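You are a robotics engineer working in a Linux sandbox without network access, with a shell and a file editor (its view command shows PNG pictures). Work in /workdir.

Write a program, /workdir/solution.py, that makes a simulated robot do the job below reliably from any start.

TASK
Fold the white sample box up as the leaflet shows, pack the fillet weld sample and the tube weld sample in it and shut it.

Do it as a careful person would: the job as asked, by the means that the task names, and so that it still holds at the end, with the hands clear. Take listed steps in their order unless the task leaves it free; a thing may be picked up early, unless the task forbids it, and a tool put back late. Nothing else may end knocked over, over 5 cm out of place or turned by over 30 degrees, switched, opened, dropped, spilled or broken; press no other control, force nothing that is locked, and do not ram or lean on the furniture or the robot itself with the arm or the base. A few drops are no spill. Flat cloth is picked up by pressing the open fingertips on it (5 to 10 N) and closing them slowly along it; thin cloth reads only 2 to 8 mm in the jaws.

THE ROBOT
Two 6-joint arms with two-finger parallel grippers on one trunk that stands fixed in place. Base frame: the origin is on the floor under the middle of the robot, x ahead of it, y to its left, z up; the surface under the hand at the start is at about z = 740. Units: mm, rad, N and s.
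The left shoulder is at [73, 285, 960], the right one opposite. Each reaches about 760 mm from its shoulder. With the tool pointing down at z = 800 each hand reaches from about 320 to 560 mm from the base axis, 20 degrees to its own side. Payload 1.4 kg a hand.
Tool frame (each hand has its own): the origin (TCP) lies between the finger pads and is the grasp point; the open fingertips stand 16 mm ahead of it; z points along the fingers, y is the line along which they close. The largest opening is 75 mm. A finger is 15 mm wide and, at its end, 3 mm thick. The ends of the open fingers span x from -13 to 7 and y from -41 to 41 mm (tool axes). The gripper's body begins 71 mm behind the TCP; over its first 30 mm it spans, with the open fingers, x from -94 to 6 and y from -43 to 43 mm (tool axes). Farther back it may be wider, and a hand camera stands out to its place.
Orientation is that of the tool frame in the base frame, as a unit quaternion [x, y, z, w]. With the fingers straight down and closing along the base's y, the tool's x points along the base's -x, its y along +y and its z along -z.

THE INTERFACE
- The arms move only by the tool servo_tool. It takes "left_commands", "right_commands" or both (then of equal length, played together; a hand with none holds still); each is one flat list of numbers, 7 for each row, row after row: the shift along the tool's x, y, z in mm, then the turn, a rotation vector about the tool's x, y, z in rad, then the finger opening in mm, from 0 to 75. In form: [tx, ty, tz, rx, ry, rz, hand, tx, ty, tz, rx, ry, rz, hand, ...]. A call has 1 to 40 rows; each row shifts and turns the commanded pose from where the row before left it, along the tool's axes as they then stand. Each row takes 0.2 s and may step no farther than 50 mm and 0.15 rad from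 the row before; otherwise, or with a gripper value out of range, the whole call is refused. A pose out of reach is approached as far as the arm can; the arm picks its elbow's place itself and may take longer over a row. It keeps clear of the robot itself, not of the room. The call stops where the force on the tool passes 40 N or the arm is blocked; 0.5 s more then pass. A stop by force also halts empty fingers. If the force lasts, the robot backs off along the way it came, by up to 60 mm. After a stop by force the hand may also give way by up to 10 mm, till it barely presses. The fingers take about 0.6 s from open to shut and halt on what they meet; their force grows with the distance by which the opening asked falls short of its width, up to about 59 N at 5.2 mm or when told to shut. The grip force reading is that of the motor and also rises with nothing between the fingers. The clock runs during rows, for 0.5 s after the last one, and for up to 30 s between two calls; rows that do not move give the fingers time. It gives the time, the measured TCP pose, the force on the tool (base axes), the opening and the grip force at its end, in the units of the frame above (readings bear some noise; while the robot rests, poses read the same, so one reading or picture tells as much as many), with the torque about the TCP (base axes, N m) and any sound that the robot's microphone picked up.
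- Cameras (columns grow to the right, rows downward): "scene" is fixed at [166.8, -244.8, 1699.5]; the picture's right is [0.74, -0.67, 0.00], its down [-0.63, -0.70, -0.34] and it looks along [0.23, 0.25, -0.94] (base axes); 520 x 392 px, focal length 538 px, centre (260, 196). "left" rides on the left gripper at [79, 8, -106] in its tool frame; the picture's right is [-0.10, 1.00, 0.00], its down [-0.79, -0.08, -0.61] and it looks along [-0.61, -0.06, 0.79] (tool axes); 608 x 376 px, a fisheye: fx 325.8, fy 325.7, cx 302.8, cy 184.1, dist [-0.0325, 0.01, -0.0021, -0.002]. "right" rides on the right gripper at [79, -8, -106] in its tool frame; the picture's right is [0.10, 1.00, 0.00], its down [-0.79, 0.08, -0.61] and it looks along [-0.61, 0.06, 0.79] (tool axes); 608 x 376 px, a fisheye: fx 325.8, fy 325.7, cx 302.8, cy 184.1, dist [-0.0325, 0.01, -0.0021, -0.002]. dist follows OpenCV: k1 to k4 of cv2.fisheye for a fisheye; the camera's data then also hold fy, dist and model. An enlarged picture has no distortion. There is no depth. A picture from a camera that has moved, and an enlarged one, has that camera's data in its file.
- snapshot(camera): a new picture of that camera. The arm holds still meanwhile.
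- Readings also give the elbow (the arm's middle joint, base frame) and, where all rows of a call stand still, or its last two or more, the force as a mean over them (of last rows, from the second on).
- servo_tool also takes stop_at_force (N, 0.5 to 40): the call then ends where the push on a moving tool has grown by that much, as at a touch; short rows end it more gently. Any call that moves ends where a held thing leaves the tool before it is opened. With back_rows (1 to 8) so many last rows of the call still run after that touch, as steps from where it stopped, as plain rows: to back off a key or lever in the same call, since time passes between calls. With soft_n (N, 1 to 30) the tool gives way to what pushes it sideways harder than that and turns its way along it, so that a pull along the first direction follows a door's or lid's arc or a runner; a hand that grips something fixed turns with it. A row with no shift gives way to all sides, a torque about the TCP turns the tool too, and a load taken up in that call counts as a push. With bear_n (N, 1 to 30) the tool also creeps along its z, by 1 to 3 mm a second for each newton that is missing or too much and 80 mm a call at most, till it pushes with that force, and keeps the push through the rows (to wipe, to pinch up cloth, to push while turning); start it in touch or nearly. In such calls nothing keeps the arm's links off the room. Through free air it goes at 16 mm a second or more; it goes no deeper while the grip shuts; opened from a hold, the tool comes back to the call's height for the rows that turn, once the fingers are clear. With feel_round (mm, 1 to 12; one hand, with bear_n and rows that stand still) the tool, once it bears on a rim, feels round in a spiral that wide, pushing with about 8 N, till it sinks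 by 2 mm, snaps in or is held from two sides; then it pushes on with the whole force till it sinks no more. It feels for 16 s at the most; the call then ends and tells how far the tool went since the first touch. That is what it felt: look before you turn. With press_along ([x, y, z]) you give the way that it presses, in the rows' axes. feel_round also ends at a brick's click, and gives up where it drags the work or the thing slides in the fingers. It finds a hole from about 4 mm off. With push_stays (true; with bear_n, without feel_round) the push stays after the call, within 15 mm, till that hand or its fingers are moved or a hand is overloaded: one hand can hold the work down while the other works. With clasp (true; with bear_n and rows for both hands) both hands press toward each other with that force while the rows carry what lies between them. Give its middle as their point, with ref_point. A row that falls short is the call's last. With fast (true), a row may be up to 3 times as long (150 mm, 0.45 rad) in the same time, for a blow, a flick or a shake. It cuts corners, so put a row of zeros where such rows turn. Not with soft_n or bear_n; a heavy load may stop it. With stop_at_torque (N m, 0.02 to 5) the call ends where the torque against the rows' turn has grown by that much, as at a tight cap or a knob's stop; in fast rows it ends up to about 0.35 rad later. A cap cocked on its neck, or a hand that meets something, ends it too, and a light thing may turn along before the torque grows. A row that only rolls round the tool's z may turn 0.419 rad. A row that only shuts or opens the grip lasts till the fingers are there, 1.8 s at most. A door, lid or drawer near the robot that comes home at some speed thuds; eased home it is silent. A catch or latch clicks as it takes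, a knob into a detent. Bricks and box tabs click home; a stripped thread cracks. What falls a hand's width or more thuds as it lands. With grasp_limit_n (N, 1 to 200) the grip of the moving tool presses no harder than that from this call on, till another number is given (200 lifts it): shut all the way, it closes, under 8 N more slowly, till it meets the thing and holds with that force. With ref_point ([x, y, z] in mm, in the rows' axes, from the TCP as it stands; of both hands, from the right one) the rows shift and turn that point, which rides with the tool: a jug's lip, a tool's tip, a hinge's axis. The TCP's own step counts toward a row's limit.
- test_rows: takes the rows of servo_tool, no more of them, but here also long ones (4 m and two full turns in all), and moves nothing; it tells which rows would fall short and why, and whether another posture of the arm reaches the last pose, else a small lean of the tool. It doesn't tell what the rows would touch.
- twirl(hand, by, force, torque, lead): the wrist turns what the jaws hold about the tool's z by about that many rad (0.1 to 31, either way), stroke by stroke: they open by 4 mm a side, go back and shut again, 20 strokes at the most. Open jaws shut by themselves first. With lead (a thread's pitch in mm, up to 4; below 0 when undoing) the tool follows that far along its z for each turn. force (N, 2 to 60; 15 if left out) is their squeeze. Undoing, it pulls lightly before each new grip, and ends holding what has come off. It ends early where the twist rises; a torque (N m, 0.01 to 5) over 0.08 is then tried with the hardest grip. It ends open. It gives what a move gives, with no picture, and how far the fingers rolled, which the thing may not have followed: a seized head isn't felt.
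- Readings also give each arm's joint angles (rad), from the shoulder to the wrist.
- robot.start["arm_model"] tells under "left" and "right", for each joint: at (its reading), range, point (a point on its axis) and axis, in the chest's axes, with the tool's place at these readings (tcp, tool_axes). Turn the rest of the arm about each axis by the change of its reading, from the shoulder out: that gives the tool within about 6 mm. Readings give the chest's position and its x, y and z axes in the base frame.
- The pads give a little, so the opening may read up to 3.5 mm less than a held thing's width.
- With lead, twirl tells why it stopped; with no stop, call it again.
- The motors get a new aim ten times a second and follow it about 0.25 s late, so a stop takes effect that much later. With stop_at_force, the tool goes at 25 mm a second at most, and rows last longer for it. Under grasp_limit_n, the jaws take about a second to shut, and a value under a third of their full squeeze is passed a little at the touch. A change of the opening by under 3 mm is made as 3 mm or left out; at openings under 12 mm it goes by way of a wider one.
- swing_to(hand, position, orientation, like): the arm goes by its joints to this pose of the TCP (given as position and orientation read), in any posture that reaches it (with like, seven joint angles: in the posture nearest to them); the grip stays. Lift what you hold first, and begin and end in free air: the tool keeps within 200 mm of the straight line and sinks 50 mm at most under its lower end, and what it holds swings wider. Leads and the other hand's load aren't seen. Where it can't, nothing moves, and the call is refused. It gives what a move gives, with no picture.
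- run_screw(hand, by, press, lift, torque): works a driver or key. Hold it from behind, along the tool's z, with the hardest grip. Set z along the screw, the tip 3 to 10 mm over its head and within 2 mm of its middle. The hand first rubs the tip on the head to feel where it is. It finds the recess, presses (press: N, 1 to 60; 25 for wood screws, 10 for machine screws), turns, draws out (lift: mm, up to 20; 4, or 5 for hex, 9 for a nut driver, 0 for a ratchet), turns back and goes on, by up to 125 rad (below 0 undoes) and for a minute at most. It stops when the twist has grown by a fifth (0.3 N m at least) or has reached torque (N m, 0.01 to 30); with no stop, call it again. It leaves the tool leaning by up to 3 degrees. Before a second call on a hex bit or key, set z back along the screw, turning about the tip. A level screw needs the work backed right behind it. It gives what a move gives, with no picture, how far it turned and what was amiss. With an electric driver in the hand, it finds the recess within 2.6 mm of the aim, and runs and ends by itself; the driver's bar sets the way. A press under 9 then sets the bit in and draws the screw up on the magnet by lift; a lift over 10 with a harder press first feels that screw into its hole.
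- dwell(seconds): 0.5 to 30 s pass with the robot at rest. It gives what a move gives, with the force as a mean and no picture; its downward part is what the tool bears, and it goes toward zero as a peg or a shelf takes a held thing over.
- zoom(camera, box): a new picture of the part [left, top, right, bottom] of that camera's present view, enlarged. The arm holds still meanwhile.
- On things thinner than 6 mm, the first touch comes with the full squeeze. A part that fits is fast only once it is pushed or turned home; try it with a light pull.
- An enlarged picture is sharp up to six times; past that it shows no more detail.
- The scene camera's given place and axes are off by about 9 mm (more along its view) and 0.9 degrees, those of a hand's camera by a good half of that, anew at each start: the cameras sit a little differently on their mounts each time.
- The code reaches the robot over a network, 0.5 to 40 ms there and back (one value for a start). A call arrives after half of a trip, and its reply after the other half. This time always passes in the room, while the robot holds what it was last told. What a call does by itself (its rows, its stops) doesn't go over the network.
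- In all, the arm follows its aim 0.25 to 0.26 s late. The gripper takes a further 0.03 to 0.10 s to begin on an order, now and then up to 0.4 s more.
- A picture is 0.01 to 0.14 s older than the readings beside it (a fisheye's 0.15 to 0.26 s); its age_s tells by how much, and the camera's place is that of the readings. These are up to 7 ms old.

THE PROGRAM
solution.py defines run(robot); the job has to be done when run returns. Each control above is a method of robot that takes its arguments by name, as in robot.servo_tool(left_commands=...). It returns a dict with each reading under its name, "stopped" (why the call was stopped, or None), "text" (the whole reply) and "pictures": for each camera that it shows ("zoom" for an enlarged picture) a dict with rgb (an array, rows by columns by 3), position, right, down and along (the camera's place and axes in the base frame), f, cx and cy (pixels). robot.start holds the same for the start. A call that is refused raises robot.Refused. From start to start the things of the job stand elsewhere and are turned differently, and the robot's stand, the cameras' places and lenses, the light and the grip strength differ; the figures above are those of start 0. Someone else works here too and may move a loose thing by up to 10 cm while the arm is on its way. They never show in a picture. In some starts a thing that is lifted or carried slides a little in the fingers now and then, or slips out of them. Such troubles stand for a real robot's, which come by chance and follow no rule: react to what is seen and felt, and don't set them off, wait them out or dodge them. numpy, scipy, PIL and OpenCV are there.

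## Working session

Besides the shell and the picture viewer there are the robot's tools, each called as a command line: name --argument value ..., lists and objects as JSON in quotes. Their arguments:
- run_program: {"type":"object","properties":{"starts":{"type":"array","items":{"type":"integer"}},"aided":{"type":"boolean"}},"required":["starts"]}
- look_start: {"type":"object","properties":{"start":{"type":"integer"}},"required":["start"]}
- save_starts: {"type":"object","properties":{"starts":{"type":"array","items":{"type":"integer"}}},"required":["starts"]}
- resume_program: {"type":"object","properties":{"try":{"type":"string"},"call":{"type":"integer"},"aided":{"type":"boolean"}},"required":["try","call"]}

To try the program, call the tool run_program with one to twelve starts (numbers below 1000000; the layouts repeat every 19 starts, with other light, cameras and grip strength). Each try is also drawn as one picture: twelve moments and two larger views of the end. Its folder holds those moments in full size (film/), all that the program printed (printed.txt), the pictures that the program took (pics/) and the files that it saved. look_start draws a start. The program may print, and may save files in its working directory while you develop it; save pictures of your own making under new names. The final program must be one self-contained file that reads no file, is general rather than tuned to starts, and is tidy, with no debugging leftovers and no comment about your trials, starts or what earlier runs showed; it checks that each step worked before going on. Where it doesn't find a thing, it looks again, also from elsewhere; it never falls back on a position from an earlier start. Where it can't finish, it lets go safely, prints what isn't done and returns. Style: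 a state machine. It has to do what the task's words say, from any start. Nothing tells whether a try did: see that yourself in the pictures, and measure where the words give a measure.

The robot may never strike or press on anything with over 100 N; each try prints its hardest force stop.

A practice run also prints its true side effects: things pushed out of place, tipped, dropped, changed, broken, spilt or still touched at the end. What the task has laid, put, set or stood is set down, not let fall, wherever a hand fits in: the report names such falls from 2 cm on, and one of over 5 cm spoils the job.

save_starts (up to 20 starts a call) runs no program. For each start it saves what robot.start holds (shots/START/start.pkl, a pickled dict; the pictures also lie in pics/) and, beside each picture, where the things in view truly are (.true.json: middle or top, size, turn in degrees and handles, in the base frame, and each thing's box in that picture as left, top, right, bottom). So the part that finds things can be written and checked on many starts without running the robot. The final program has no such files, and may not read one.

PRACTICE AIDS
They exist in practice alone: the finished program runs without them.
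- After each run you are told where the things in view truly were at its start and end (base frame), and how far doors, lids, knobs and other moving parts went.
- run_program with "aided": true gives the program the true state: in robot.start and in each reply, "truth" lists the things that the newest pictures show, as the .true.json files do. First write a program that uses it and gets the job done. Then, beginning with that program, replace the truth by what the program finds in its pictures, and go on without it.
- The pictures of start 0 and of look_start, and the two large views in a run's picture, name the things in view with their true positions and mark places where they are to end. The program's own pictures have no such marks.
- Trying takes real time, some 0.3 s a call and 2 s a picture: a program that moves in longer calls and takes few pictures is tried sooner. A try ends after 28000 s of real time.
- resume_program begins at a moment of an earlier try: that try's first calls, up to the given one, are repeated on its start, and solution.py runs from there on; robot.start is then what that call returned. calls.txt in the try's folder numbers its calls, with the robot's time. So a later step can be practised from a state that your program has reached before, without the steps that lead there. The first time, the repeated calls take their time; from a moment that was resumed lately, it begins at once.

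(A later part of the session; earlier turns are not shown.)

```bash
cd /workdir && cat src/g_crew.py
```

```text
OTHER = {'left': 'right', 'right': 'left'}
STANDBY = {h: pose(aim(-UP, [0, 1, 0]), [290, 330 * SIDE[h], 950]) for h in HANDS}
LOOKOUTS = {h: [pose(about(CROSSWISE, -tilt) @ aim(-UP, CROSSWISE), (x, y * SIDE[h], z))
                for x, y, z, tilt in ((290, 330, 990, 0), (320, 130, 990, 0), (400, 260, 1060, 22))] for h in HANDS}
VIEW_DISTANCE = 125.0
HOLD_FORCE, DRAG_FORCE, TABLE_GRIP = 23.0, 8.0, 0.42
GUIDE_GAIN = np.array([0.12, 0.12, 0.35])  # N / mm
EASY, DRAG_COST = 20.0, 5.0
BETWEEN_ARMS = np.array([380.0, 0.0])
PLACES = np.array([(x, y, math.radians(yaw)) for x in range(300, 501, 25) for y in range(-175, 246, 35) for yaw in range(-45, 46, 15)])
DRAG_SPOTS = [(0, 0, 0), (30, 40, 0.5), (-30, 40, 0.5), (30, -40, 0.5), (-30, -40, 0.5)]
ROLL = ['front', 'top', 'inner', 'front ear+', 'front ear-']
FINGER_END = np.array([(x, y, z) for z, back, thick in ((16, -13, 3.2), (-8, -24, 9), (-24, -39, 16)) for x in (back, 7) for y in (0, thick)], float)


def finger_at(place, R, opening=0.0, finger=0):
    """The tool pose that puts the end of one finger's pad (finger 1 or -1, or 0 for between them) at a place."""
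    return pose(R, place - R @ (TIP + [0, finger * opening / 2, -0.5]))


def against(place, normal, R, opening, finger, gap=0.0):
    """The tool pose at which a finger (0: both, shut), its end as high as a place, stands a gap off a steep plane there."""
    T = finger_at(place, R, opening, finger)
    hull = np.vstack([(FINGER_END + [0, opening / 2, 0]) * [1, s, 1] for s in ((finger,) if finger else (1, -1))])
    away = normal * [1, 1, 0] / (1 - normal[2] ** 2)
    return pose(p=away * (gap - dot(apply(T, hull) - place, normal).min())) @ T


def holding_turns():
    """Orientations for a shut hand that presses down, and what each costs."""
    turns, costs = [], []
    for lean in (0, 18, 32, 45):
        for toward in np.arange(0, 360, 30) if lean else (0,):
            for roll in np.radians(np.arange(0, 360, 30)):
                turns.append(about(level(math.radians(toward)), lean) @ aim(-UP, level(roll)))
                costs.append((lean / 22) ** 2)
    return np.array(turns), np.array(costs)


HOLD_TURNS, HOLD_COSTS = holding_turns()


def hovering(T, height, along=0.4):
    """A pose drawn back till it is this much higher: straight up (along = 0), along its fingers (1) or in between."""
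    back = (1 - along) * UP - along * T[..., :3, 2]
    T = T.copy()
    T[..., :3, 3] += back * height / back[..., 2:]
    return T


def raised(hand, T, height):
    """A pose lifted to a height over the table, and drawn toward the arm's root as far as its reach demands."""
    T = pose(p=(0, 0, max(0, TABLE + height - T[2, 3]))) @ T
    home = unit((ROOT * [1, SIDE[hand], 1] - T[:3, 3]) * [1, 1, 0])
    for _ in range(4):
        T = pose(p=home * max(0, 20 - joints_for(hand, T)[1])) @ T
    return T


def remoteness(places, place):
    """How far the box's ends move between places, roughly."""
    return np.linalg.norm((places - place) * [1, 1, 170], axis=-1)


def detours(hand, start, goal):
    """Poses to pass through between two others, the plainest first."""
    yield []
    pairs = [[raised(hand, T, height) for T in (start, goal)] for height in (130, 190, 260)]
    yield from pairs
    yield from ([a, STANDBY[hand], b] for a, b in pairs)
    ends = joints_for(hand, np.array([start, goal, STANDBY[hand]]))[0]
    dice = np.random.default_rng(0)
    for k in range(60):
        q = dice.dirichlet([1, 1, 0.7]) @ ends + dice.normal(0, [0.2, 0.15, 0.15, 0.25, 0.25, 0.5])
        middle = raised(hand, arm_at(hand, np.clip(q, JOINT_LOW + 0.3, JOINT_HIGH - 0.3))[0], 110)
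        yield [pairs[0][0]] * (k % 2) + [middle] + [pairs[0][1]] * (k // 2 % 2)


def joint_path(hand, stops):
    """Tool poses, a row apart, on the way by the joints from stop to stop."""
    q = []
    for a, b in zip(stops, stops[1:]):
        T = arm_at(hand, np.linspace(a, b, 9))[0]
        shift = np.linalg.norm(np.diff(T[:, :3, 3], axis=0), axis=1).max()
        turn = np.linalg.norm(rotvec(np.swapaxes(T[:-1, :3, :3], 1, 2) @ T[1:, :3, :3]), axis=1).max()
        q += list(np.linspace(a, b, 1 + math.ceil(8 * max(shift / 36, turn / 0.12, 1e-3)))[1:])
    return arm_at(hand, np.array(q))[0]


class Stroke:
    """One way of doing a move: a hand, a cost, and its phases, lists of stops in the box frame from above the work to clear of it."""

    def __init__(self, hand, cost, *phases):
        self.hand, self.cost, self.phases = hand, cost, phases
        self.ways = [way for phase in phases for way in phase]

    def twist(self, pivots):
        """The most that the stroke twists the box about each of these points (N mm)."""
        tips, pushes = np.array([apply(way.T, way.point) for way in self.ways]), np.array([way.push for way in self.ways])
        return np.abs(cross(tips - pivots[:, None], pushes)[..., 2]).max(1)


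class Holds:
    """Tool poses in the box frame at which a hand could hold the box, with their costs.

    The hand comes with its fingers this far open, shuts them and pushes; the panels that it touches are no obstacles."""

    def __init__(self, T, cost, push, opening=0.0, touched=()):
        self.T, self.cost, self.push, self.opening, self.touched = np.array(T), np.array(cost), push, opening, list(touched)


def pressing(spots, push=-HOLD_FORCE * UP, height=CARD + 1, turns=slice(None)):
    """Shut fingertips on the card at one of these spots (x, y, cost)."""
    T = [pose(R, (x, y, height) - R @ TIP) for x, y, _ in spots for R in HOLD_TURNS[turns]]
    return Holds(T, [spot[2] + cost for spot in spots for cost in HOLD_COSTS[turns]], push, 0.0, ROLL * (height > 20))


def pinching(angles, walls, alongs, force):
    """The fingers on both faces of one of these standing walls, at one of these places along it."""
    frames, T, costs = panel_poses(angles), [], []
    for wall, finger, along, (slant, cost) in itertools.product(walls, (1, -1), alongs, both_ways((14, 0.5), (28, 1.5), (42, 3.5))):
        point, axis = (np.array([*v, 0.0]) for v in PANELS[wall][1:3])
        out = cross(UP, axis)
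        place = point + 38 * out + along * np.abs(axis) + 3.3 * (wall == 'front') * UP
        T.append(frames[wall] @ finger_at(place, about(UP, slant) @ aim(-out, finger * UP)))
        costs.append(cost + abs(along - alongs[0]) / 60)
    return Holds(T, costs, -force * UP, 44.0, list(walls) + ROLL * ('front' in walls))


class Job:
    """Strokes that would each do a move, the ways to hold the box meanwhile, the panels touched and the angles passed."""

    def __init__(self, strokes, holds, worked, sweep=()):
        self.strokes, self.holds, self.worked, self.sweep, self.margin = strokes, holds, worked, sweep, 0.0
        work = np.mean([stroke.ways[len(stroke.ways) // 2].T[:2, 3] for stroke in strokes], 0)
        self.place = np.array([*(BETWEEN_ARMS - (work + holds.T[:, :2, 3].mean(0)) / 2), 0.0])


class Hold:
    """A hand that holds the box down; T is its true pose in the box frame, anchor its readings there."""

    def __init__(self, hand, T, push, opening):
        self.hand, self.T, self.push, self.opening, self.anchor = hand, T, push, opening, None

    def over(self, height):
        return hovering(self.T, height, 1.0 if self.opening else 0.0)


class Crew:
    """Both hands at work on the box: one holds it down while the other makes strokes."""

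    def __init__(self, world):
        self.world, self.rig = world, world.rig
        self.hold, self.worker, self.worked = None, 'right', []

    def poses(self, hand, ways):
        B = self.world.box
        return Poses(self.world, hand, B @ np.array([w.T for w in ways]), np.array([w.opening for w in ways], float),
                     np.array([w.push for w in ways]) @ B[:3, :3].T, np.array([w.point for w in ways]))

    def readings(self, hand, ways):
        B = self.world.box
        return [Way(self.world.reading_for(hand, B @ w.T), w.opening, B[:3, :3] @ w.push, w.pace, w.point) for w in ways]

    def card(self, but=(), **changes):
        return apply(self.world.box, card_points({**self.world.angles, **changes}, but))

    def free_holds(self, hand, holds, card):
        """The holds that are free of everything but the other hand: box poses, Poses, costs."""
        T, cost = holds.T, holds.cost + 6
        if self.hold and self.hold.hand == hand and np.array_equal(self.hold.push, holds.push):
            cost = cost - 6 * (np.abs(T - self.hold.T).max((1, 2)) < 1e-6)
        poses = Poses(self.world, hand, self.world.box @ T, holds.opening / 2, self.world.box[:3, :3] @ holds.push)
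        poses.room = np.minimum(poses.room, self.world.table.depth(poses.T[:, :3, :3] @ TIP + poses.T[:, :3, 3]) - 25)
        keep = np.argsort(cost + tightness(poses.room))[:min(700, np.sum(poses.room > 0))]
        poses = poses.pick(keep)
        poses.room = np.minimum.reduce([poses.room, poses.gap_to(card, 4), poses.gap_to(self.world.clutter)])
        free = poses.room > 0
        return T[keep][free], poses.pick(free), cost[keep][free]

    def choose(self, job):
        """The cost of the roomiest stroke for a job, the stroke, and a hold to go with it."""
        card = self.card(job.worked)
        ranked = []
        for stroke in job.strokes:
            poses = self.poses(stroke.hand, stroke.ways)
            room = poses.room.min() - job.margin
            if room > 0:
                room = min(room, poses.gap_to(card, 8).min(), poses.gap_to(self.world.clutter).min())
            if room > 0:
                ranked.append((stroke.cost + tightness(room), stroke, poses))
        best, holds = (np.inf, None, None), {}
        for own, stroke, poses in sorted(ranked, key=lambda entry: entry[0])[:14]:
            if own >= best[0]:
                break
            hand = OTHER[stroke.hand]
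            if hand not in holds:
                swept = np.vstack([self.card(job.holds.touched, **angles) for angles in [{}, *job.sweep]])
                swept = swept[np.unique(swept.round(), axis=0, return_index=True)[1]]
                holds[hand] = self.free_holds(hand, job.holds, swept)
            T, held, cost = holds[hand]
            if len(T):
                total = own + cost + (stroke.twist(T[:, :3, 3]) / 220) ** 2 + tightness(np.minimum(held.room, held.gap_from(poses) - job.margin))
                if total.min() < best[0]:
                    best = (total.min(), stroke, Hold(hand, T[total.argmin()], job.holds.push, job.holds.opening))
        return best

    def better_place(self, job, to_beat):
        """The place (x, y, turn) for the box that makes most room for a job, or None if none beats a cost."""
        world, home = self.world, self.world.belief.x[BOX].copy()
        places = PLACES if self.standing_walls() else PLACES[PLACES[:, 2] == 0] + [0, 0, home[2]]
        places = places[world.free_for(places)]
        boxes, own = np.array([box_pose(place) for place in places]).reshape(-1, 1, 4, 4), np.full(len(places), np.inf)
        for stroke in job.strokes:
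            T = boxes @ np.array([w.T for w in stroke.ways[::3]])
            own = np.minimum(own, stroke.cost + tightness(arm_room(world, stroke.hand, T.reshape(-1, 4, 4)).reshape(T.shape[:2]).min(1)))
        effort = DRAG_COST + remoteness(places, home) / 40
        hope = own + effort + remoteness(places, job.place) / 15
        best, tried = (to_beat, None), np.array([home])
        for k in np.argsort(hope):
            if len(tried) > 16:
                break
            if own[k] + effort[k] + 6 < best[0] and remoteness(tried, places[k]).min() > 40:
                tried = np.vstack([tried, places[k]])
                world.belief.x[BOX] = places[k]
                best = min(best, (self.choose(job)[0] + effort[k], places[k]), key=lambda entry: entry[0])
        world.belief.x[BOX] = home
        return best[1]

    def standing_walls(self):
        return [name for name in ('side+', 'side-', 'front') if self.world.angles[name] > 70]

    def shunt(self, place):
        """Slides and turns the box over the table by a standing wall."""
        world, home, best = self.world, self.world.belief.x[BOX].copy(), (np.inf, None)
        self.release()
        boxes = np.array([box_pose(x) for x in np.linspace(home, place, 2 + int(remoteness(place, home) / 25))])
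        for hand, wall in itertools.product(HANDS, self.standing_walls()):
            holds = pinching(world.angles, [wall], (0, 30, -30), 1.0)
            card = self.card(holds.touched)
            for T, cost in zip(holds.T, holds.cost):
                hold = Hold(hand, T, holds.push, holds.opening)
                poses = Poses(world, hand, np.concatenate([boxes @ T, boxes[[0, -1]] @ hold.over(50)]), hold.opening, NO_PUSH)
                room = poses.room.min()
                if room > 0:
                    room = min(room, poses.pick([0]).gap_to(card, 8)[0], poses.gap_to(world.clutter).min())
                best = min(best, (cost + tightness(room), hold), key=lambda entry: entry[0])
        hold = best[1]
        if hold is None:
            if remoteness(place, home) < 50:
                raise Trouble('no hand can move the box')
            return self.shunt((home + place) / 2)
        if not self.take_hold(hold):
            return
        hand = hold.hand
        held = inv(world.tool(hand)) @ world.box
        self.rig.move(hand, *[Way(world.reading_for(hand, B @ inv(held)), 0.0, -UP, 14) for B in boxes[1:]], rest=2)
        B = world.tool(hand) @ held
        world.belief.x[BOX] = B[0, 3], B[1, 3], math.atan2(B[1, 0], B[0, 0])
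        world.nudged(4.0, 2.0)
        hold.anchor = self.rig.at[hand].copy()
        self.let_go()
        self.inspect(hand)

    def drag(self, place):
        """Slides the flat blank over the table under one hand's fingertips."""
        world, best = self.world, (np.inf, None)
        shift = (place - world.belief.x[BOX]) * [1, 1, 0]
        self.release()
        for hand in HANDS:
            T, poses, cost = self.free_holds(hand, pressing(DRAG_SPOTS, -DRAG_FORCE * UP), self.card())
            for part in (0.5, 1.0):
                later = Poses(world, hand, pose(p=part * shift) @ poses.T, 0.0, -DRAG_FORCE * UP + TABLE_GRIP * DRAG_FORCE * unit(shift))
                poses.room = np.minimum.reduce([poses.room, later.room, later.gap_to(world.clutter)])
            total = cost + tightness(poses.room)
            if len(T) and total.min() < best[0]:
                best = (total.min(), Hold(hand, T[total.argmin()], -DRAG_FORCE * UP, 0.0))
        hold = best[1]
        if hold is None:
            if np.linalg.norm(shift) < 50:
                raise Trouble('no hand can slide the box')
            return self.drag(place - shift / 2)
        if not self.take_hold(hold):
            return
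        hand, start = hold.hand, world.tool(hold.hand)[:3, 3]
        way = world.reading_for(hand, pose(p=shift) @ world.tool(hand))
        pull = DRAG_FORCE * (TABLE_GRIP * unit(shift) - UP)
        self.rig.move(hand, Way(hold.anchor, 0.0, pull), Way(way, 0.0, pull, 12), rest=2)
        lack = np.clip(self.rig.miss(hand) @ unit(shift), 0, 30)
        self.rig.move(hand, Way(way, 0.0, pull + 0.12 * lack * unit(shift)), rest=3)
        hold.anchor = self.rig.at[hand].copy()
        world.belief.x[:2] += (world.tool(hand)[:3, 3] - start)[:2]
        world.nudged(8.0, 5.0)
        self.let_go()
        self.inspect(hand)

    def release(self):
        if self.hold:
            self.withdraw(OTHER[self.hold.hand])
            self.let_go()

    def standing(self, hand):
        return Poses(self.world, hand, self.world.tool(hand, self.rig.goal[hand])[None], self.rig.opening[hand], self.rig.push[hand])

    def route(self, hand, goal, opening):
        """The roomiest of a few ways through free air to a true pose: how much room it lacks, and its rows."""
        start, other = self.world.tool(hand, self.rig.goal[hand]), self.standing(OTHER[hand])
        card, foot, tight, asked = self.card(), foot_error(hand, self.world.belief.x), [], 0
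        for via in detours(hand, start, goal):
            stops, stretch = joints_for(hand, inv(foot) @ np.array([start] + via + [goal]))
            if stretch[1:].min() < 0:
                continue
            poses = Poses(self.world, hand, foot @ joint_path(hand, stops), max(opening, self.rig.opening[hand]), NO_PUSH)
            room = np.minimum.reduce([poses.room, poses.gap_to(card), poses.gap_to(self.world.clutter), poses.gap_from(other) + 6,
                                      poses.true[:, :, 2].min(1) - TABLE])
            lack = (np.minimum(min(room[0], room[-1]) - 1, 18) - room).max()
            rows = [Way(T, opening) for T in arm_at(hand, poses.q)[0]]
            leaving = np.logical_and.accumulate(room <= 0)
            if np.any(room <= leaving * max(room[0] - 3, -15)):
                continue
            if lack > 0 or leaving[0]:
                tight.append((max(lack, 0) - room[leaving].sum(), rows))
            elif (asked := asked + 1) < 10 and self.rig.could_play({hand: rows}):
                return 0.0, rows
        tight.sort(key=lambda entry: entry[0])
        return next((entry for entry in tight[:6] if self.rig.could_play({hand: entry[1]})), (np.inf, None))

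    def travel(self, hand, goal, opening):
        lack, rows = self.route(hand, goal, opening)
        if lack > 0 and not self.hold and goal is not STANDBY[hand]:
            self.withdraw(OTHER[hand])
            lack, rows = self.route(hand, goal, opening)
        if rows is None:
            raise Trouble(f'no free way for the {hand} hand')
        self.follow(hand, rows)

    def follow(self, hand, rows):
        stop = self.rig.play({hand: rows}, rest=2)
        if stop:
            raise Trouble(f'the {hand} hand was stopped on its way: {stop}')

    def withdraw(self, hand):
        if np.linalg.norm(self.world.tool(hand)[:3, 3] - STANDBY[hand][:3, 3]) > 25:
            self.travel(hand, STANDBY[hand], self.rig.opening[hand])

    def vantage(self, hand, target, creases, eyes):
        """The pose that shows a point and these creases best, from another place than any of these; None if there is none."""
        world = self.world
        T = np.array([pose(R, target - VIEW_DISTANCE * R[:, 2]) for R in HOLD_TURNS])
        poses = Poses(world, hand, T, self.rig.opening[hand], NO_PUSH)
        cost = HOLD_COSTS / 2 + np.abs(poses.q - self.rig.joints[hand]).max(1) + tightness(poses.room)
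        poses, cost = poses.pick(np.argsort(cost)[:200]), np.sort(cost)[:200]
        cost += tightness(np.minimum.reduce([poses.gap_to(self.card()), poses.gap_to(world.clutter), poses.gap_from(self.standing(OTHER[hand]))]))
        lenses, tried, best = poses.T[:, :3, :3] @ LENS + poses.T[:, :3, 3], [], (np.inf, None)
        for k in np.argsort(cost)[:np.isfinite(cost).sum()]:
            if len(tried) < 24 and all(np.linalg.norm(lenses[k] - eye) > gap for group, gap in ((eyes, 80), (tried, 45)) for eye in group):
                tried.append(lenses[k])
                best = min(best, (cost[k] - 4 * world.clarity(hand, poses.T[k], creases), poses.T[k]), key=lambda entry: entry[0])
        return best[1]

    def looks(self, hand, target=None, here=True):
        """Looks from where a hand is, then from one side after another, at a point or else at what is unclear of the box.

        Yields whether the box showed."""
        world, eyes = self.world, []
        if here:
            eyes.append(apply(world.tool(hand), LENS))
            yield world.look(hand)
        for _ in range(3):
            creases, frames = world.unclear, panel_poses(world.angles)
            middle = np.mean([apply(frames[name], PANEL_POINTS[name]).mean(0) for name in creases or ['base']], 0)
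            T = self.vantage(hand, apply(world.box, middle) if target is None else target, creases, eyes)
            if T is None:
                return
            eyes.append(apply(T, LENS))
            rows = self.route(hand, T, self.rig.opening[hand])[1]
            if rows:
                self.follow(hand, rows)
                yield world.look(hand)

    def inspect(self, hand):
        """Looks at the box till its place and its creases are clear, with the other hand too if need be."""
        world, shown = self.world, False
        for here in (True, False):
            if not here:
                self.release()
                self.withdraw(hand)
                hand = OTHER[hand]
            for fits in self.looks(hand, here=here):
                shown |= fits
                if shown and not world.unclear:
                    return
        if not shown:
            world.found = False
            raise Trouble('the box is not where it was')
        for crease in world.unclear:
            world.expect(crease, world.angles[crease], 2.4)

    def approach(self, hand, T, opening):
        """Brings a hand to a pose in the box frame; False if the box turns out not to be as it was thought to be."""
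        world, hold = self.world, self.hold
        before = world.belief.x[:17].copy()
        self.travel(hand, world.box @ T, opening)
        there = self.rig.goal[hand]
        self.inspect(hand)
        if remoteness(world.belief.x[BOX], before[BOX]) > 25 or np.abs(world.belief.x[ANGLES] - before[ANGLES]).max() > 12 or self.hold is not hold:
            return False
        if self.rig.goal[hand] is not there:
            self.travel(hand, world.box @ T, opening)
        return True

    def take_hold(self, hold):
        """False if the box has moved meanwhile."""
        hand, world, rig = hold.hand, self.world, self.rig
        self.withdraw(OTHER[hand])
        if not self.approach(hand, hold.over(50 if hold.opening else 70), hold.opening):
            return False
        if hold.opening:
            self.perform(hand, [Way(hold.T, hold.opening, pace=12), Way(hold.T, 0.0, pace=6)], rest=3)
        else:
            self.perform(hand, [Way(hold.over(8), 0.0, pace=20), Way(hold.T, 0.0, -3 * UP, 4)])
        hold.anchor, self.hold = rig.at[hand].copy(), hold
        rig.move(hand, Way(hold.anchor, 0.0, world.box[:3, :3] @ hold.push))
        world.nudged(2.0, 0.8)
        return True

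    def let_go(self):
        if self.hold:
            hold, self.hold = self.hold, None
            self.rig.move(hold.hand, Way(hold.anchor, 0.0), Way(hold.anchor, hold.opening, pace=6), *self.readings(
                hold.hand, [Way(hold.over(8), pace=4), Way(hold.over(50 if hold.opening else 70), pace=20)]))
            self.world.nudged(2.0, 0.8)

    def back_off(self):
        """After a mishap: lifts the free hand clear of the box, then the one that holds it."""
        world, rig, hold = self.world, self.rig, self.hold
        self.hold = None
        if hold and spare_reach(hold.hand, rig.at[hold.hand]) >= 2:
            rig.play({hold.hand: [Way(rig.at[hold.hand], 0.0, -10 * UP)] * 3})
        for hand in sorted(HANDS, key=lambda h: bool(hold) and h == hold.hand):
            T, opening = world.tool(hand), max(rig.width[hand], 24.0 * (rig.width[hand] > 1.5))
            rise = min(TABLE + 120 - T[2, 3], 90.0)
            for along in (0.4, 1.0, 0.0) if rise > 0 else ():
                rows = rig.track(hand, [Way(rig.at[hand], opening, pace=8), Way(world.reading_for(hand, hovering(T, rise, along)), pace=10)])
                if min(spare_reach(hand, row.T) for row in rows) >= 2 and rig.could_play({hand: rows}) and not rig.play({hand: rows}):
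                    break
            rows = self.route(hand, STANDBY[hand], opening)[1] if hold and hand != hold.hand else None
            if rows:
                rig.play({hand: rows})
        world.nudged(10.0, 4.0)
        for crease in set(self.worked) - world.fixed:
            world.bent(crease, 20.0)
        self.worked = []

    def retire(self):
        """Lets go of the box and takes both hands away from it."""
        for _ in range(3):
            try:
                self.release()
                for hand in HANDS:
                    self.withdraw(hand)
                return
            except Trouble:
                self.back_off()

    def arrange(self, job):
        """Chooses a stroke, and has the box placed and held for it; None if the box has moved meanwhile."""
        cost, stroke, hold = self.choose(job)
        for _ in range(4):
            place = self.better_place(job, cost) if cost > EASY else None
            if place is None:
                break
            self.shunt(place) if self.standing_walls() else self.drag(place)
            cost, stroke, hold = self.choose(job)
        if stroke is None:
            raise Trouble(f'no room to work on the {job.worked[0]}')
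        kept = self.hold and hold.hand == self.hold.hand and np.array_equal(hold.T, self.hold.T)
        if kept and np.linalg.norm(self.lack(hold.hand, hold)[:2]) < 14:
            return stroke
        self.release()
        return stroke if self.take_hold(hold) else None

    def prepare(self, job):
        """Brings a hand to the first stop of a stroke that the robot itself finds clear."""
        self.worked = []
        for _ in range(5):
            stroke = self.arrange(job)
            if stroke and self.approach(stroke.hand, stroke.ways[0].T, stroke.ways[0].opening):
                rows = self.rig.track(stroke.hand, self.readings(stroke.hand, stroke.ways))
                if min(spare_reach(stroke.hand, row.T) for row in rows) > 3 and self.rig.could_play(self.with_hold(stroke.hand, rows)):
                    self.worker, self.worked = stroke.hand, job.worked
                    self.world.fixed -= set(job.worked)
                    self.world.nudged(4.0, 1.5)
                    return stroke
                job.margin += 7
        raise Trouble(f'the arms have no room at the {job.worked[0]}')

    def with_hold(self, hand, rows):
        """A hand's rows together with those in which the holding hand leans against its push."""
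        if not self.hold or self.hold.hand == hand:
            return {hand: rows}
        push = self.world.box[:3, :3] @ self.hold.push
        return {hand: rows, self.hold.hand: [Way(self.hold.anchor, 0.0, push - 0.7 * row.push * [1, 1, 0]) for row in rows]}

    def perform(self, hand, ways, **options):
        """Plays stops given in the box frame."""
        stop = ways and self.rig.play(self.with_hold(hand, self.rig.track(hand, self.readings(hand, ways))), **options)
        if stop and stop != 'out of reach':
            raise Trouble(f'the {hand} hand was stopped at its work: {stop}')

    def together(self, ways):
        """Brings both hands to their stops at the same time."""
        stop = self.rig.play({hand: self.rig.track(hand, self.readings(hand, [way])) for hand, way in ways.items()})
        if stop:
            raise Trouble(f'the hands were stopped at their work: {stop}')

    def lack(self, hand, way):
        """How far the fingertips are from a stop, in the box frame."""
        return apply(way.T, TIP) - apply(inv(self.world.box) @ self.world.tool(hand), TIP)

    def creep(self, hand, way, within=2.5):
        """Slides the fingertips over the table to a stop by force alone: a command far ahead of them would dig them in."""
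        heading = unit(way.push * [1, 1, 0])
        for extra in np.arange(0, 3, 0.6):
            short = max(0.0, self.lack(hand, way) @ heading - 1.5)
            self.perform(hand, [Way(pose(p=-short * heading) @ way.T, way.opening, way.push + extra * (heading + 0.3 * UP), way.pace)])
            if self.lack(hand, way) @ heading < within:
                return True
        return False

    def press(self, hand, ways):
        """Dwells at stops of growing force till the fingertips are as low as they should be."""
        for way in ways:
            self.perform(hand, [way], rest=3)
            if self.lack(hand, way)[2] > -1:
                break

    def guide(self, hand, ways, within=6.0, most=5.0):
        """Plays stops one by one, pushing harder toward each till the fingertips are there; returns what the last one lacks."""
        extra = lack = np.zeros(3)
        for way in ways:
            for _ in range(3):
                self.perform(hand, [Way(way.T, way.opening, way.push + extra, way.pace, way.point)])
                lack = self.lack(hand, way)
                extra = np.clip(extra + lack * GUIDE_GAIN, -most, most)
                if np.linalg.norm(lack) < within:
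                    break
        return lack
```

```bash
cd /workdir && cat src/dev.py exp19.py mk.sh sm.sh lg.sh
```

```text
import pickle, time as _time
_f = open('log.txt', 'w')
np.set_printoptions(precision=1, suppress=True, linewidth=200)
X, Y = np.eye(3)[:2]
def log(*a):
    print(*a, file=_f, flush=True)
def truth(reply):
    return {t['name'].replace('white sample box ', ''): t for t in reply.get('truth', [])}
TN={'side+':'right side','side-':'left side','back ear+':'right back ear','back ear-':'left back ear','front ear+':'right front ear','front ear-':'left front ear','front':'front wall','top':'wall top','inner':'inner wall','back':'back wall','lid':'lid','wing+':'right lid wing','wing-':'left lid wing','flap':'lid flap'}
SHORT={'side+':'S+','side-':'S-','back ear+':'be+','back ear-':'be-','front ear+':'fe+','front ear-':'fe-','front':'F','top':'T','inner':'I','back':'B','lid':'L','wing+':'w+','wing-':'w-','flap':'fl'}
def true_angles(reply):
    th = truth(reply)
    return {k: th[v]['now'] for k, v in TN.items() if v in th}
_last = {}
def angles(reply, full=False):
    b = truth(reply).get('white sample box', {}); A = true_angles(reply)
    if b: A['box'] = (*b['centre'], b['yaw'], b['tilt'])
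    out = ' '.join('%s=%s' % (SHORT.get(k, k), '%.0f' % v if k != 'box' else ','.join('%d' % u for u in v)) for k, v in A.items()
                   if (v != _last.get(k) if k == 'box' else abs(v - (0 if full else _last.get(k, 0))) > 0.9))
    for k, v in A.items():
        if k == 'box' or abs(v - _last.get(k, 0)) > 0.9: _last[k] = v
    return out
def state_of(w):
    d = {k: v for k, v in w.__dict__.items() if k not in ('rig', 'views', 'belief', 'table', 'loose', 'packed')}
    d.update(belief=dict(w.belief.__dict__), table=dict(w.table.__dict__), loose=[(KINDS.index(s.kind), s.T) for s in w.loose], packed=[(KINDS.index(s.kind), s.T) for s in w.packed])
    return copy.deepcopy(d)
def set_state(w, d):
    d = copy.deepcopy(d); w.belief.__dict__.update(d.pop('belief')); w.table.__dict__.update(d.pop('table', {}))
    for k in ('loose', 'packed'): d[k] = [Sample(KINDS[i], T) for i, T in d[k]]
    w.__dict__.update(d)
def errors(w, reply):
    b = truth(reply).get('white sample box')
    e = {k: w.angles[k] - v for k, v in true_angles(reply).items()}
    return ('err %s' % (w.belief.x[:3] * [1, 1, 57.3] - [*b['centre'][:2], b['yaw']]).round().astype(int) if b else 'box %s' % (w.belief.x[:3] * [1, 1, 57.3]).round()) + ''.join(
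        ' %s%+.0f' % (SHORT[k], v) for k, v in e.items() if abs(v) > 2.5 and w.doubt(k) < 2.5) + ''.join(' %s?' % SHORT[k] for k in w.unclear)
_look = World.look
def _l(w, name):
    rig = w.rig; before = state_of(w); before.pop('table'); snap = rig.snap; got = []
    rig.snap = lambda n: got.append(snap(n)) or got[0]
    t = _time.process_time()
    try: ok = _look(w, name)
    finally: del rig.snap
    pickle.dump(dict(cam=name, pic=got[0], at=dict(rig.at), width=dict(rig.width), truth=truth(rig.reply), state=before), open('d%03d_%s.pkl' % (rig.robot.n, name), 'wb'))
    log('  look', rig.robot.n, name[0], ('%.2f/%d' % (w.belief.share, w.belief.seen.sum()) if ok else 'FAIL'), errors(w, rig.reply), '%.0fs' % (_time.process_time() - t) * (_time.process_time() - t > 3))
    return ok
World.look = _l
_spot = World.spot
def _sp(w, name, survey=False):
    found = _spot(w, name, survey); th = {n: t for n, t in truth(w.rig.reply).items() if 'weld sample' in n}; out = ''
    for s in found:
        n = min(th, key=lambda n: np.linalg.norm(th[n]['centre'][:2] - s.T[:2, 3]), default=None)
        out += ' %s/%s %s %.0f' % (s.kind.name[:3], n[:3], (s.T[:2, 3] - th[n]['centre'][:2]).round().astype(int), (math.degrees(math.atan2(s.T[1, 0], s.T[0, 0])) - th[n]['yaw'] + 90) % 180 - 90) if n else ' %s %s' % (s.kind.name[:3], s.T[:2, 3].round())
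    if found: log('  look   spot', out, '| loose', len(w.loose))
    return found
World.spot = _sp
def zoom_at(w, P, half=45):
    c = w.rig.scene_data
    d = np.asarray(P) - c['position']; u = c['cx'] + c['f'] * (d @ c['right']) / (d @ c['along']); v = c['cy'] + c['f'] * (d @ c['down']) / (d @ c['along'])
    half = half * c['f'] / np.linalg.norm(d)
    u = np.clip(u, half, 520 - half); v = np.clip(v, half * .75, 392 - half * .75)
    return w.rig.zoom('scene', [u - half, v - half * .75, u + half, v + half * .75])
def shot(w, P=(0, 0, 30), half=170):
    zoom_at(w, apply(w.box, P), half)
def sync(w):
    for k, v in true_angles(w.rig.reply).items(): w.expect(k, v, 1.0)
class Rec:
    def __init__(self, robot, n=0):
        self.r, self.n, self.start, self.Refused, self.t = robot, n, robot.start, robot.Refused, 0
    def __getattr__(self, name):
        f = getattr(self.r, name)
        def call(**k):
            out = f(**k); self.n += 1; self.t = out.get('time_s', self.t)
            odd = [l for l in out['text'].split('\n') if not l.startswith(('time_s', 'left_', 'right_', 'chest', 'left joints allow', 'right joints allow', 'truth', 'picture', 'stops so far')) and l.strip()]
            if name not in ('snapshot', 'zoom', 'test_rows') and (out.get('stopped') or odd): log('   !! call', self.n, name, out.get('stopped'), '::', ' | '.join(odd)[:300])
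            return out
        return call
def key_of(state):
    return (state[0].__name__,) + tuple(getattr(t, 'name', None) or t.crease for t in state[1:])
def ckpt(task, name=None):
    c, w, rig = task.crew, task.world, task.rig
    d = dict(n=rig.robot.n, rig={k: v for k, v in rig.__dict__.items() if k not in ('robot', 'reply')}, hold=c.hold and vars(c.hold), crew=(c.worker, c.worked), w=state_of(w),
             views={n: (dict(vars(v.cam)), v.read) for n, v in w.views.items()}, task={k: v for k, v in vars(task).items() if k not in ('crew', 'world', 'rig', 'tries')}, tries={key_of(k): v for k, v in task.tries.items()})
    pickle.dump(d, open('ck_%s.pkl' % (name or rig.robot.n), 'wb'))
def restore(robot, path):
    """path: 'run_start/call', e.g. '070_start3/120'"""
    import glob
    run, name = path.split('/')
    d = pickle.load(open(glob.glob('/workdir/runs/%s*/ck_%s.pkl' % (run, name))[0], 'rb'))
    rig = Rig.__new__(Rig); rig.__dict__.update(d['rig']); rig.robot = Rec(robot, d['n']); rig.reply = robot.start
    w = World(rig); set_state(w, d['w']); c = Crew(w); c.worker, c.worked = d['crew']; task = Task(c); vars(task).update(d['task'])
    for n, (cam, read) in d['views'].items():
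        k = Camera.__new__(Camera); vars(k).update(cam); w.views[n] = View(n, k, read)
    things = {getattr(t, 'name', None) or t.crease: t for t in EARS + SIDES + WINGS + [FRONT, TUCK]}
    for k, v in d['tries'].items():
        if hasattr(task, k[0]): task.tries[(getattr(task, k[0]),) + tuple(things[n] for n in k[1:])] = v
    if d['hold']: c.hold = Hold(None, None, -23.0 * UP, 0.0); c.hold.__dict__.update(d['hold'])
    return task, c, w, rig
def begin(robot):
    rig = Rig(Rec(robot)); rig.scene_data = {k: v for k, v in robot.start['pictures']['scene'].items() if k != 'rgb'}; w = World(rig); c = Crew(w)
    return Task(c), c, w, rig
def tip(w, h, tag='', finger=0):
    rig = w.rig; R = w.box[:3, :3]
    log(tag, h[0], 'tip', apply(inv(w.box) @ w.tool(h), TIP + [0, finger * rig.width[h] / 2, -.5]), 'w %.0f' % rig.width[h], 'miss', (rig.miss(h) @ R).round().astype(int), 'felt', (rig.felt(h) @ R).round().astype(int), '|', angles(rig.reply))
def tell(c, s):
    T = s.ways[2].T; h = c.hold
    return '%s z%s x%s ' % (s.hand[0], (T[:3, 2] * 10).round().astype(int), (T[:3, 0] * 10).round().astype(int)) + ('hold %s z%s' % (apply(h.T, TIP)[:2].round().astype(int), (h.T[:3, 2] * 10).round().astype(int)) if h else '')
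def guard(f):
    def run(robot):
        try: f(robot)
        except Exception:
            import traceback; log(traceback.format_exc()[-700:])
    return run
def wrap_method(cls, name, before=None, after=None):
    f = getattr(cls, name)
    def g(self, *a, **k):
        if before: before(self, *a)
        r = f(self, *a, **k)
        if after: after(self, r, *a)
        return r
    setattr(cls, name, g)
VERBOSE, LOUD = [False], set()
wrap_method(Crew, 'drag', lambda c, p: log(' DRAG', p * [1, 1, 57.3]), lambda c, r, p: log('  ->', angles(c.rig.reply)))
wrap_method(Crew, 'shunt', lambda c, p: log(' SHUNT', p * [1, 1, 57.3]), lambda c, r, p: log('  ->', angles(c.rig.reply)))
wrap_method(Crew, 'perform', None, lambda c, r, h, ways: VERBOSE[0] and tip(c.world, h, '   .'))
wrap_method(Crew, 'together', None, lambda c, r, ways: VERBOSE[0] and [tip(c.world, h, '   &') for h in ways])
_prepare = Crew.prepare
def _pr(self, job):
    v, VERBOSE[0] = VERBOSE[0], False
    s = _prepare(self, job); log(' job', self.rig.robot.n, tell(self, s), 'margin %d' % job.margin * (job.margin > 0)); VERBOSE[0] = v
    return s
Crew.prepare = _pr
def _step(self, action, *things):
    name = action.__name__
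    if name != 'inspect':
        ckpt(self); log('STATE', self.rig.robot.n, 't%d cpu%d' % (self.rig.robot.t, _time.process_time()), *key_of((action, *things)))
    VERBOSE[0] = name in LOUD or 'all' in LOUD
    try: action(*things)
    except Trouble as t:
        log(' TROUBLE', self.rig.robot.n, t); raise
    finally: VERBOSE[0] = False
    if name == 'inspect':
        w = self.world
        log('  =', angles(self.rig.reply) if 'truth' in self.rig.reply else '', '| est', ' '.join('%s=%.0f' % (SHORT[k], v) for k, v in w.angles.items() if abs(v - _est.get(k, 0)) > 2)); _est.update(w.angles)
_est = {}
Task.step = _step

def pad(c, h, way):
    return '%s' % (-c.lack(h, way)).round().astype(int)
_take_round = take_round
def take_round(crew, hand, rise, up, press, back):
    a = angles(crew.rig.reply); crew.guide(hand, rise); b = angles(crew.rig.reply); l = pad(crew, hand, rise[-1]) if rise else ''
    crew.perform(hand, up); n = crew.rig.robot.n; crew.press(hand, press)
    log('   under:', a, '| rise', l, b, '| top', pad(crew, hand, up[-1]) if up else '', 'presses %d' % (crew.rig.robot.n - n) * bool(press), angles(crew.rig.reply)); crew.perform(hand, back)

def stepwise(c, cam='scene'):
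    """play every stop on its own and log it"""
    perform = Crew.perform
    def one(self, h, ways, **k):
        if not VERBOSE[0]: return perform(self, h, ways, **k)
        for way in ways:
            VERBOSE[0] = False; perform(self, h, [way], **k); VERBOSE[0] = True
            log('   .', h[0], apply(inv(self.world.box) @ self.world.tool(h), TIP).round().astype(int), 'off', pad(self, h, way), 'push', way.push.round(), angles(self.rig.reply))
    Crew.perform = one
    prepare = Crew.prepare
    def pr(self, job):
        s = prepare(self, job); self.rig.snap(cam); log('   sees', angles(self.rig.reply, True)); return s
    Crew.prepare = pr


def run(robot):
    LOUD.add('roll_front')
    task, c, w, rig = begin(robot)
    why = task.run()
    ckpt(task, 'end')
    c.retire()
    log('END t%d cpu%d' % (rig.robot.t, _time.process_time()), why, angles(rig.reply, True))
#!/bin/bash
cd /workdir; cat src/[a-y]_*.py src/dev.py "$@" > solution.py; echo "run = guard(run)" >> solution.py; python3 -c "import ast;ast.parse(open('solution.py').read())"
#!/bin/bash
# short summary of the last N runs: states on one line, troubles
cd /workdir
for r in $(ls -dt runs/*|head -${1:-1}|sort); do echo "## $r"; grep "^STATE\|TROUBLE\|!! call\|^END\|SHUNT\|DRAG\|Error" $r/log.txt | grep -v "left the tool" | python3 -c "
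import sys,re
out=''
for l in sys.stdin:
    l=l.strip()
    if l.startswith('STATE'):
        p=l.split(); out+=' %s:%s'%(p[1],' '.join(p[4:]).replace('fold_side ','').replace('turn_ear ','t.').replace('squash_ear ','q.').replace('back ear','be').replace('front ear','fe').replace('fold ','').replace('_front','').replace('_lid',''))
    elif 'SHUNT' in l: out+='>'
    elif 'DRAG' in l: out+='~'
    elif 'click' in l: out+='(click)'
    else: out+='\n   '+re.sub(r'::.*stopped in.*','',l).replace('servo_tool ','')[:150]+'\n'
print(out.replace('\n\n','\n'))"; done
#!/bin/bash
# usage: lg.sh N_last_runs [all]
cd /workdir
for r in $(ls -dt runs/*|head -${1:-1}|sort); do echo "## $r"; if [ -z "$2" ]; then grep -v "^  look" $r/log.txt; else cat $r/log.txt; fi | cut -c1-${W:-170}; done
```

```bash
cd /workdir && awk '/^STATE 1[0-9][0-9] .*(turn_ear|squash)/{p=1} /^STATE 2[0-9][0-9]/{p=0} p' runs/082_start1/log.txt | cut -c1-170 | head -60
```

```text
STATE 104 t135 cpu12 turn_ear back ear+
  look 112 r 0.80/262 err [-7  7  1] 
  look 117 l 0.86/206 err [-6  6  1] 
 job 118 l z[ -2  -2 -10] x[ 6  8 -3] hold [-30 -50] z[  0   3 -10] 
  look 121 l 0.88/214 err [-4  7  1] 
  = S+=85 be+=58 | est be+=59
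STATE 121 t173 cpu14 squash_ear back ear+
  look 124 l 0.91/233 err [-4  7  1] 
 job 125 l z[  0  -2 -10] x[ 0 10 -2] hold [-30 -50] z[  0   3 -10] 
  look 129 l 0.86/246 err [-4  7  1] 
  = S+=82 be+=91 | est S+=83 be+=92
STATE 129 t192 cpu16 turn_ear back ear-
  look 132 l 0.74/165 err [-6  6  1] 
 job 133 l z[  1   0 -10] x[-5  9  0] hold [-30 -50] z[  0   3 -10] 
  look 136 l 0.87/195 err [-7  7  1] 
  = S-=88 be-=47 | est be-=48
STATE 136 t205 cpu17 squash_ear back ear-
  look 144 l 0.90/265 err [-7  4  1] 
  look 149 r 0.92/121 err [-7  4  1] 
 job 150 r z[  0   2 -10] x[ 0 10  2] hold [ 30 180] z[ -3  -2 -10] 
  look 157 r 0.74/130 err [-8  2  0] S-? 
  look 160 r 0.87/161 err [-8  2  0] 
  look   spot  fil/fil [-6  3] -0 | loose 3
  = S+=84 S-=77 be-=71 box=379,16,742,38,0 | est S-=79 be-=72
STATE 160 t250 cpu20 squash_ear back ear-
  look 163 r 0.88/146 err [-8  3  0] 
 job 164 r z[  0   2 -10] x[ 0 10  2] hold [ 30 180] z[ -3  -2 -10] 
  look 169 r 0.89/135 err [-7  2  0] 
  = be-=73 | est S-=77 be-=74
STATE 169 t269 cpu21 squash_ear back ear-
  look 172 r 0.90/149 err [-7  2  0] 
 job 173 r z[  0   2 -10] x[ 0 10  2] hold [ 30 180] z[ -3  -2 -10] 
  look 178 r 0.90/137 err [-7  1  0] 
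  = S-=75 be-=77 | est be-=78
STATE 178 t287 cpu22 squash_ear back ear-
  look 181 r 0.84/150 err [-7  1  0] 
 job 182 r z[  0   2 -10] x[ 0 10  2] hold [ 30 180] z[ -3  -2 -10] 
  look 188 r 0.91/138 err [-7  2  0] 
  =  | est 
STATE 188 t307 cpu24 squash_ear back ear-
  look 191 r 0.85/146 err [-7  2  0] 
 job 192 r z[  0   2 -10] x[ 0 10  2] hold [ 30 180] z[ -3  -2 -10] 
  look 199 r 0.90/139 err [-7  2  0] 
  = be-=76 box=394,18,742,43,0 | est 
STATE 199 t327 cpu25 turn_ear front ear+
 SHUNT [325.  70.   0.]
  look 205 l 0.80/250 err [-8  3  0] 
  look 210 l 0.92/246 err [-6  5  1] 
  -> S-=77 fe-=-20 box=333,62,742,1,0
  look 213 l 0.98/136 err [-5  6  1] 
  look 218 r 0.88/165 err [-5  5  1] 
 job 219 r z[ -1   0 -10] x[ 6 -8  0] hold [ 30 180] z[  0   0 -10] 
  look 222 r 0.88/199 err [-4  4  1] 
  look   spot  fil/fil [-2  5] -0 | loose 3
  = S+=83 fe+=57 | est fe+=58
```

```bash
cd /workdir && awk '/^STATE 1[0-9][0-9] .*(turn_ear|squash)/{p=1} /^STATE 27[0-9]/{p=0} p' runs/082_start0/log.txt | cut -c1-170 | head -70
```

```text
STATE 113 t179 cpu63 turn_ear back ear+
  look 121 r 0.88/229 err [-1  3  0] 
  look 126 l 0.89/191 err [-2  2  0] 
 job 127 l z[ -1   0 -10] x[6 8 0] hold [-30 -50] z[  0   0 -10] 
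  look 130 l 0.95/182 err [-1  2  0] 
  look   spot  tub/tub [ 30 451] 35 | loose 4
  = S+=84 be+=46 | est S+=85 be+=48 fe-=-17
STATE 130 t215 cpu66 squash_ear back ear+
  look 133 l 0.87/232 err [-1  1  0] 
 job 134 l z[ 0 -4 -9] x[ 0  9 -4] hold [-30 -50] z[  0   0 -10] 
  look 138 l 0.85/233 err [-1  1  0] 
  = S+=82 be+=91 | est S+=83 be+=91
STATE 138 t233 cpu68 turn_ear back ear-
  look 144 r 0.79/391 err [-1  1  0] 
  look 149 l 0.89/204 err [-3  0  0] 
 job 150 l z[  1   0 -10] x[-4  9  0] hold [-30 -50] z[  2   3 -10] 
  look 153 l 0.92/202 err [-4  0  0] 
  = S-=86 be-=46 | est be-=47
STATE 153 t262 cpu70 squash_ear back ear-
  look 159 r 0.94/155 err [-3  0  0] 
  look 164 l 0.93/169 err [-4  0  0] 
 job 165 l z[  0   2 -10] x[ 0 10  2] hold [  30 -170] z[  0   0 -10] 
  look 172 l FAIL err [-7  2  1] F+10 T-7 I-10 B+3 S-? be-? 
  look 175 l FAIL err [-19   7   1] F+7 T-13 I-16 B+36 L+10 w-+3 S-? be-? 
  look 178 l FAIL err [-38  -8   9] F+28 T-12 I-29 B+18 S-? be-? 
  look 181 l FAIL err [-33  -2   9] F+22 T-12 I-31 B+18 S-? be-? 
   !! call 183 servo_tool stopped in row 11 (left hand): the held thing left the tool; the commanded pose is now the measured one :: stopped in row 11 (left hand): the he
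  look 188 r 0.61/242 err [-2  3  1] S+-11 be--3 F+8 I-11 B+8 L-3 
  look   spot  tub/tub [-80  68] 34 | loose 5
  = S-=84 be-=73 F=-8 T=-1 I=11 B=-8 L=3 w-=-1 fl=1 box=426,57,754,6,1 | est S+=72 be-=70
STATE 188 t325 cpu76 squash_ear back ear-
  look 191 r 0.66/220 err [-2  1  0] fe+-6 F+8 I-11 L-3 
  look 196 l 0.51/217 err [-6 -1  0] S+-15 be++7 be--4 fe+-6 F+8 I-11 B+8 L-3 
  look 199 l 0.52/221 err [-7 -1  0] S+-14 be++7 be--3 fe+-6 F+8 I-11 B+8 L-3 
 job 200 l z[  0  -2 -10] x[ 0 10 -2] hold [  30 -170] z[  0   0 -10] 
  look 204 l 0.48/233 err [-6  0  0] S+-14 S-+3 be++7 be-+25 fe+-6 F+7 I-10 B+7 L-4 
  = S-=75 be-=97 I=10 box=425,57,753,6,1 | est S+=69 S-=78 be+=98 be-=122 fe+=-44
STATE 204 t359 cpu82 turn_ear front ear+
 SHUNT [300.  70. -15.]
  look 212 l FAIL err [-6  0  0] S+-14 S-+3 be++7 be-+25 F+8 B+7 L-4 
  look 215 l 0.59/221 err [-6  0  0] S+-14 S-+3 be-+25 fe+-6 F+8 I-10 B+7 L-4 
  look 222 l 0.58/254 err [-1 -4  1] S+-13 be-+45 F+5 I-10 
  -> S-=79 be-=77 F=-5 B=-0 L=1 w+=1 w-=0 box=309,30,745,-15,1
  look 225 l 0.95/138 err [-1 -3  1] S+-13 be-+45 fe+-14 F+5 I-10 
  look 230 r 0.59/150 err [-2 -1  1] S++4 be-+45 F+5 I-10 
  look 233 r 0.60/151 err [-2 -1  1] S++4 be-+45 F+5 I-10 
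 job 234 r z[ -1   0 -10] x[ 7 -7  0] hold [ 30 180] z[  0   0 -10] 
  look 237 r 0.74/172 err [-4  0  1] be--3 F+7 I-10 
  look   spot  tub/tub [-4  5] -1 fil/fil [-1  3] 1 | loose 5
  = S+=89 fe+=59 F=-7 box=309,30,746,-15,1 | est S+=88 be+=89 be-=74 fe+=60
STATE 237 t446 cpu109 squash_ear back ear-
  look 245 r 0.73/117 err [-3 -2  1] be--3 F+7 I-10 
  look 250 l 0.84/157 err [-4  1  1] F+8 I-9 B+4 
 job 251 l z[  0  -2 -10] x[  0 -10   2] hold [  30 -170] z[  0   0 -10] 
  look 255 l 0.89/158 err [-3  2  1] F+7 I-9 B+4 L-3 
  = S-=80 be-=99 T=-2 B=-4 L=3 box=308,30,749,-15,0 | est be-=99
STATE 255 t481 cpu111 squash_ear front ear+
  look 263 l 0.73/151 err [-3  1  0] I-10 B+4 L-3 
  look 268 r 0.66/234 err [-3  1  0] fe--28 F+7 I-10 B+3 L-4 
  look 271 r 0.66/236 err [-3  1  0] fe--29 F+7 I-10 B+3 L-4 
 job 272 r z[  0   2 -10] x[  0 -10  -2] hold [ 30 180] z[  0   0 -10] 
  look 278 r 0.65/208 err [-1  0  0] fe++13 fe--28 F+6 I-10 
  = S+=82 fe+=92 F=-6 B=-1 box=308,30,745,-14,1 | est S+=83 S-=68 fe+=104 fe-=-45
```

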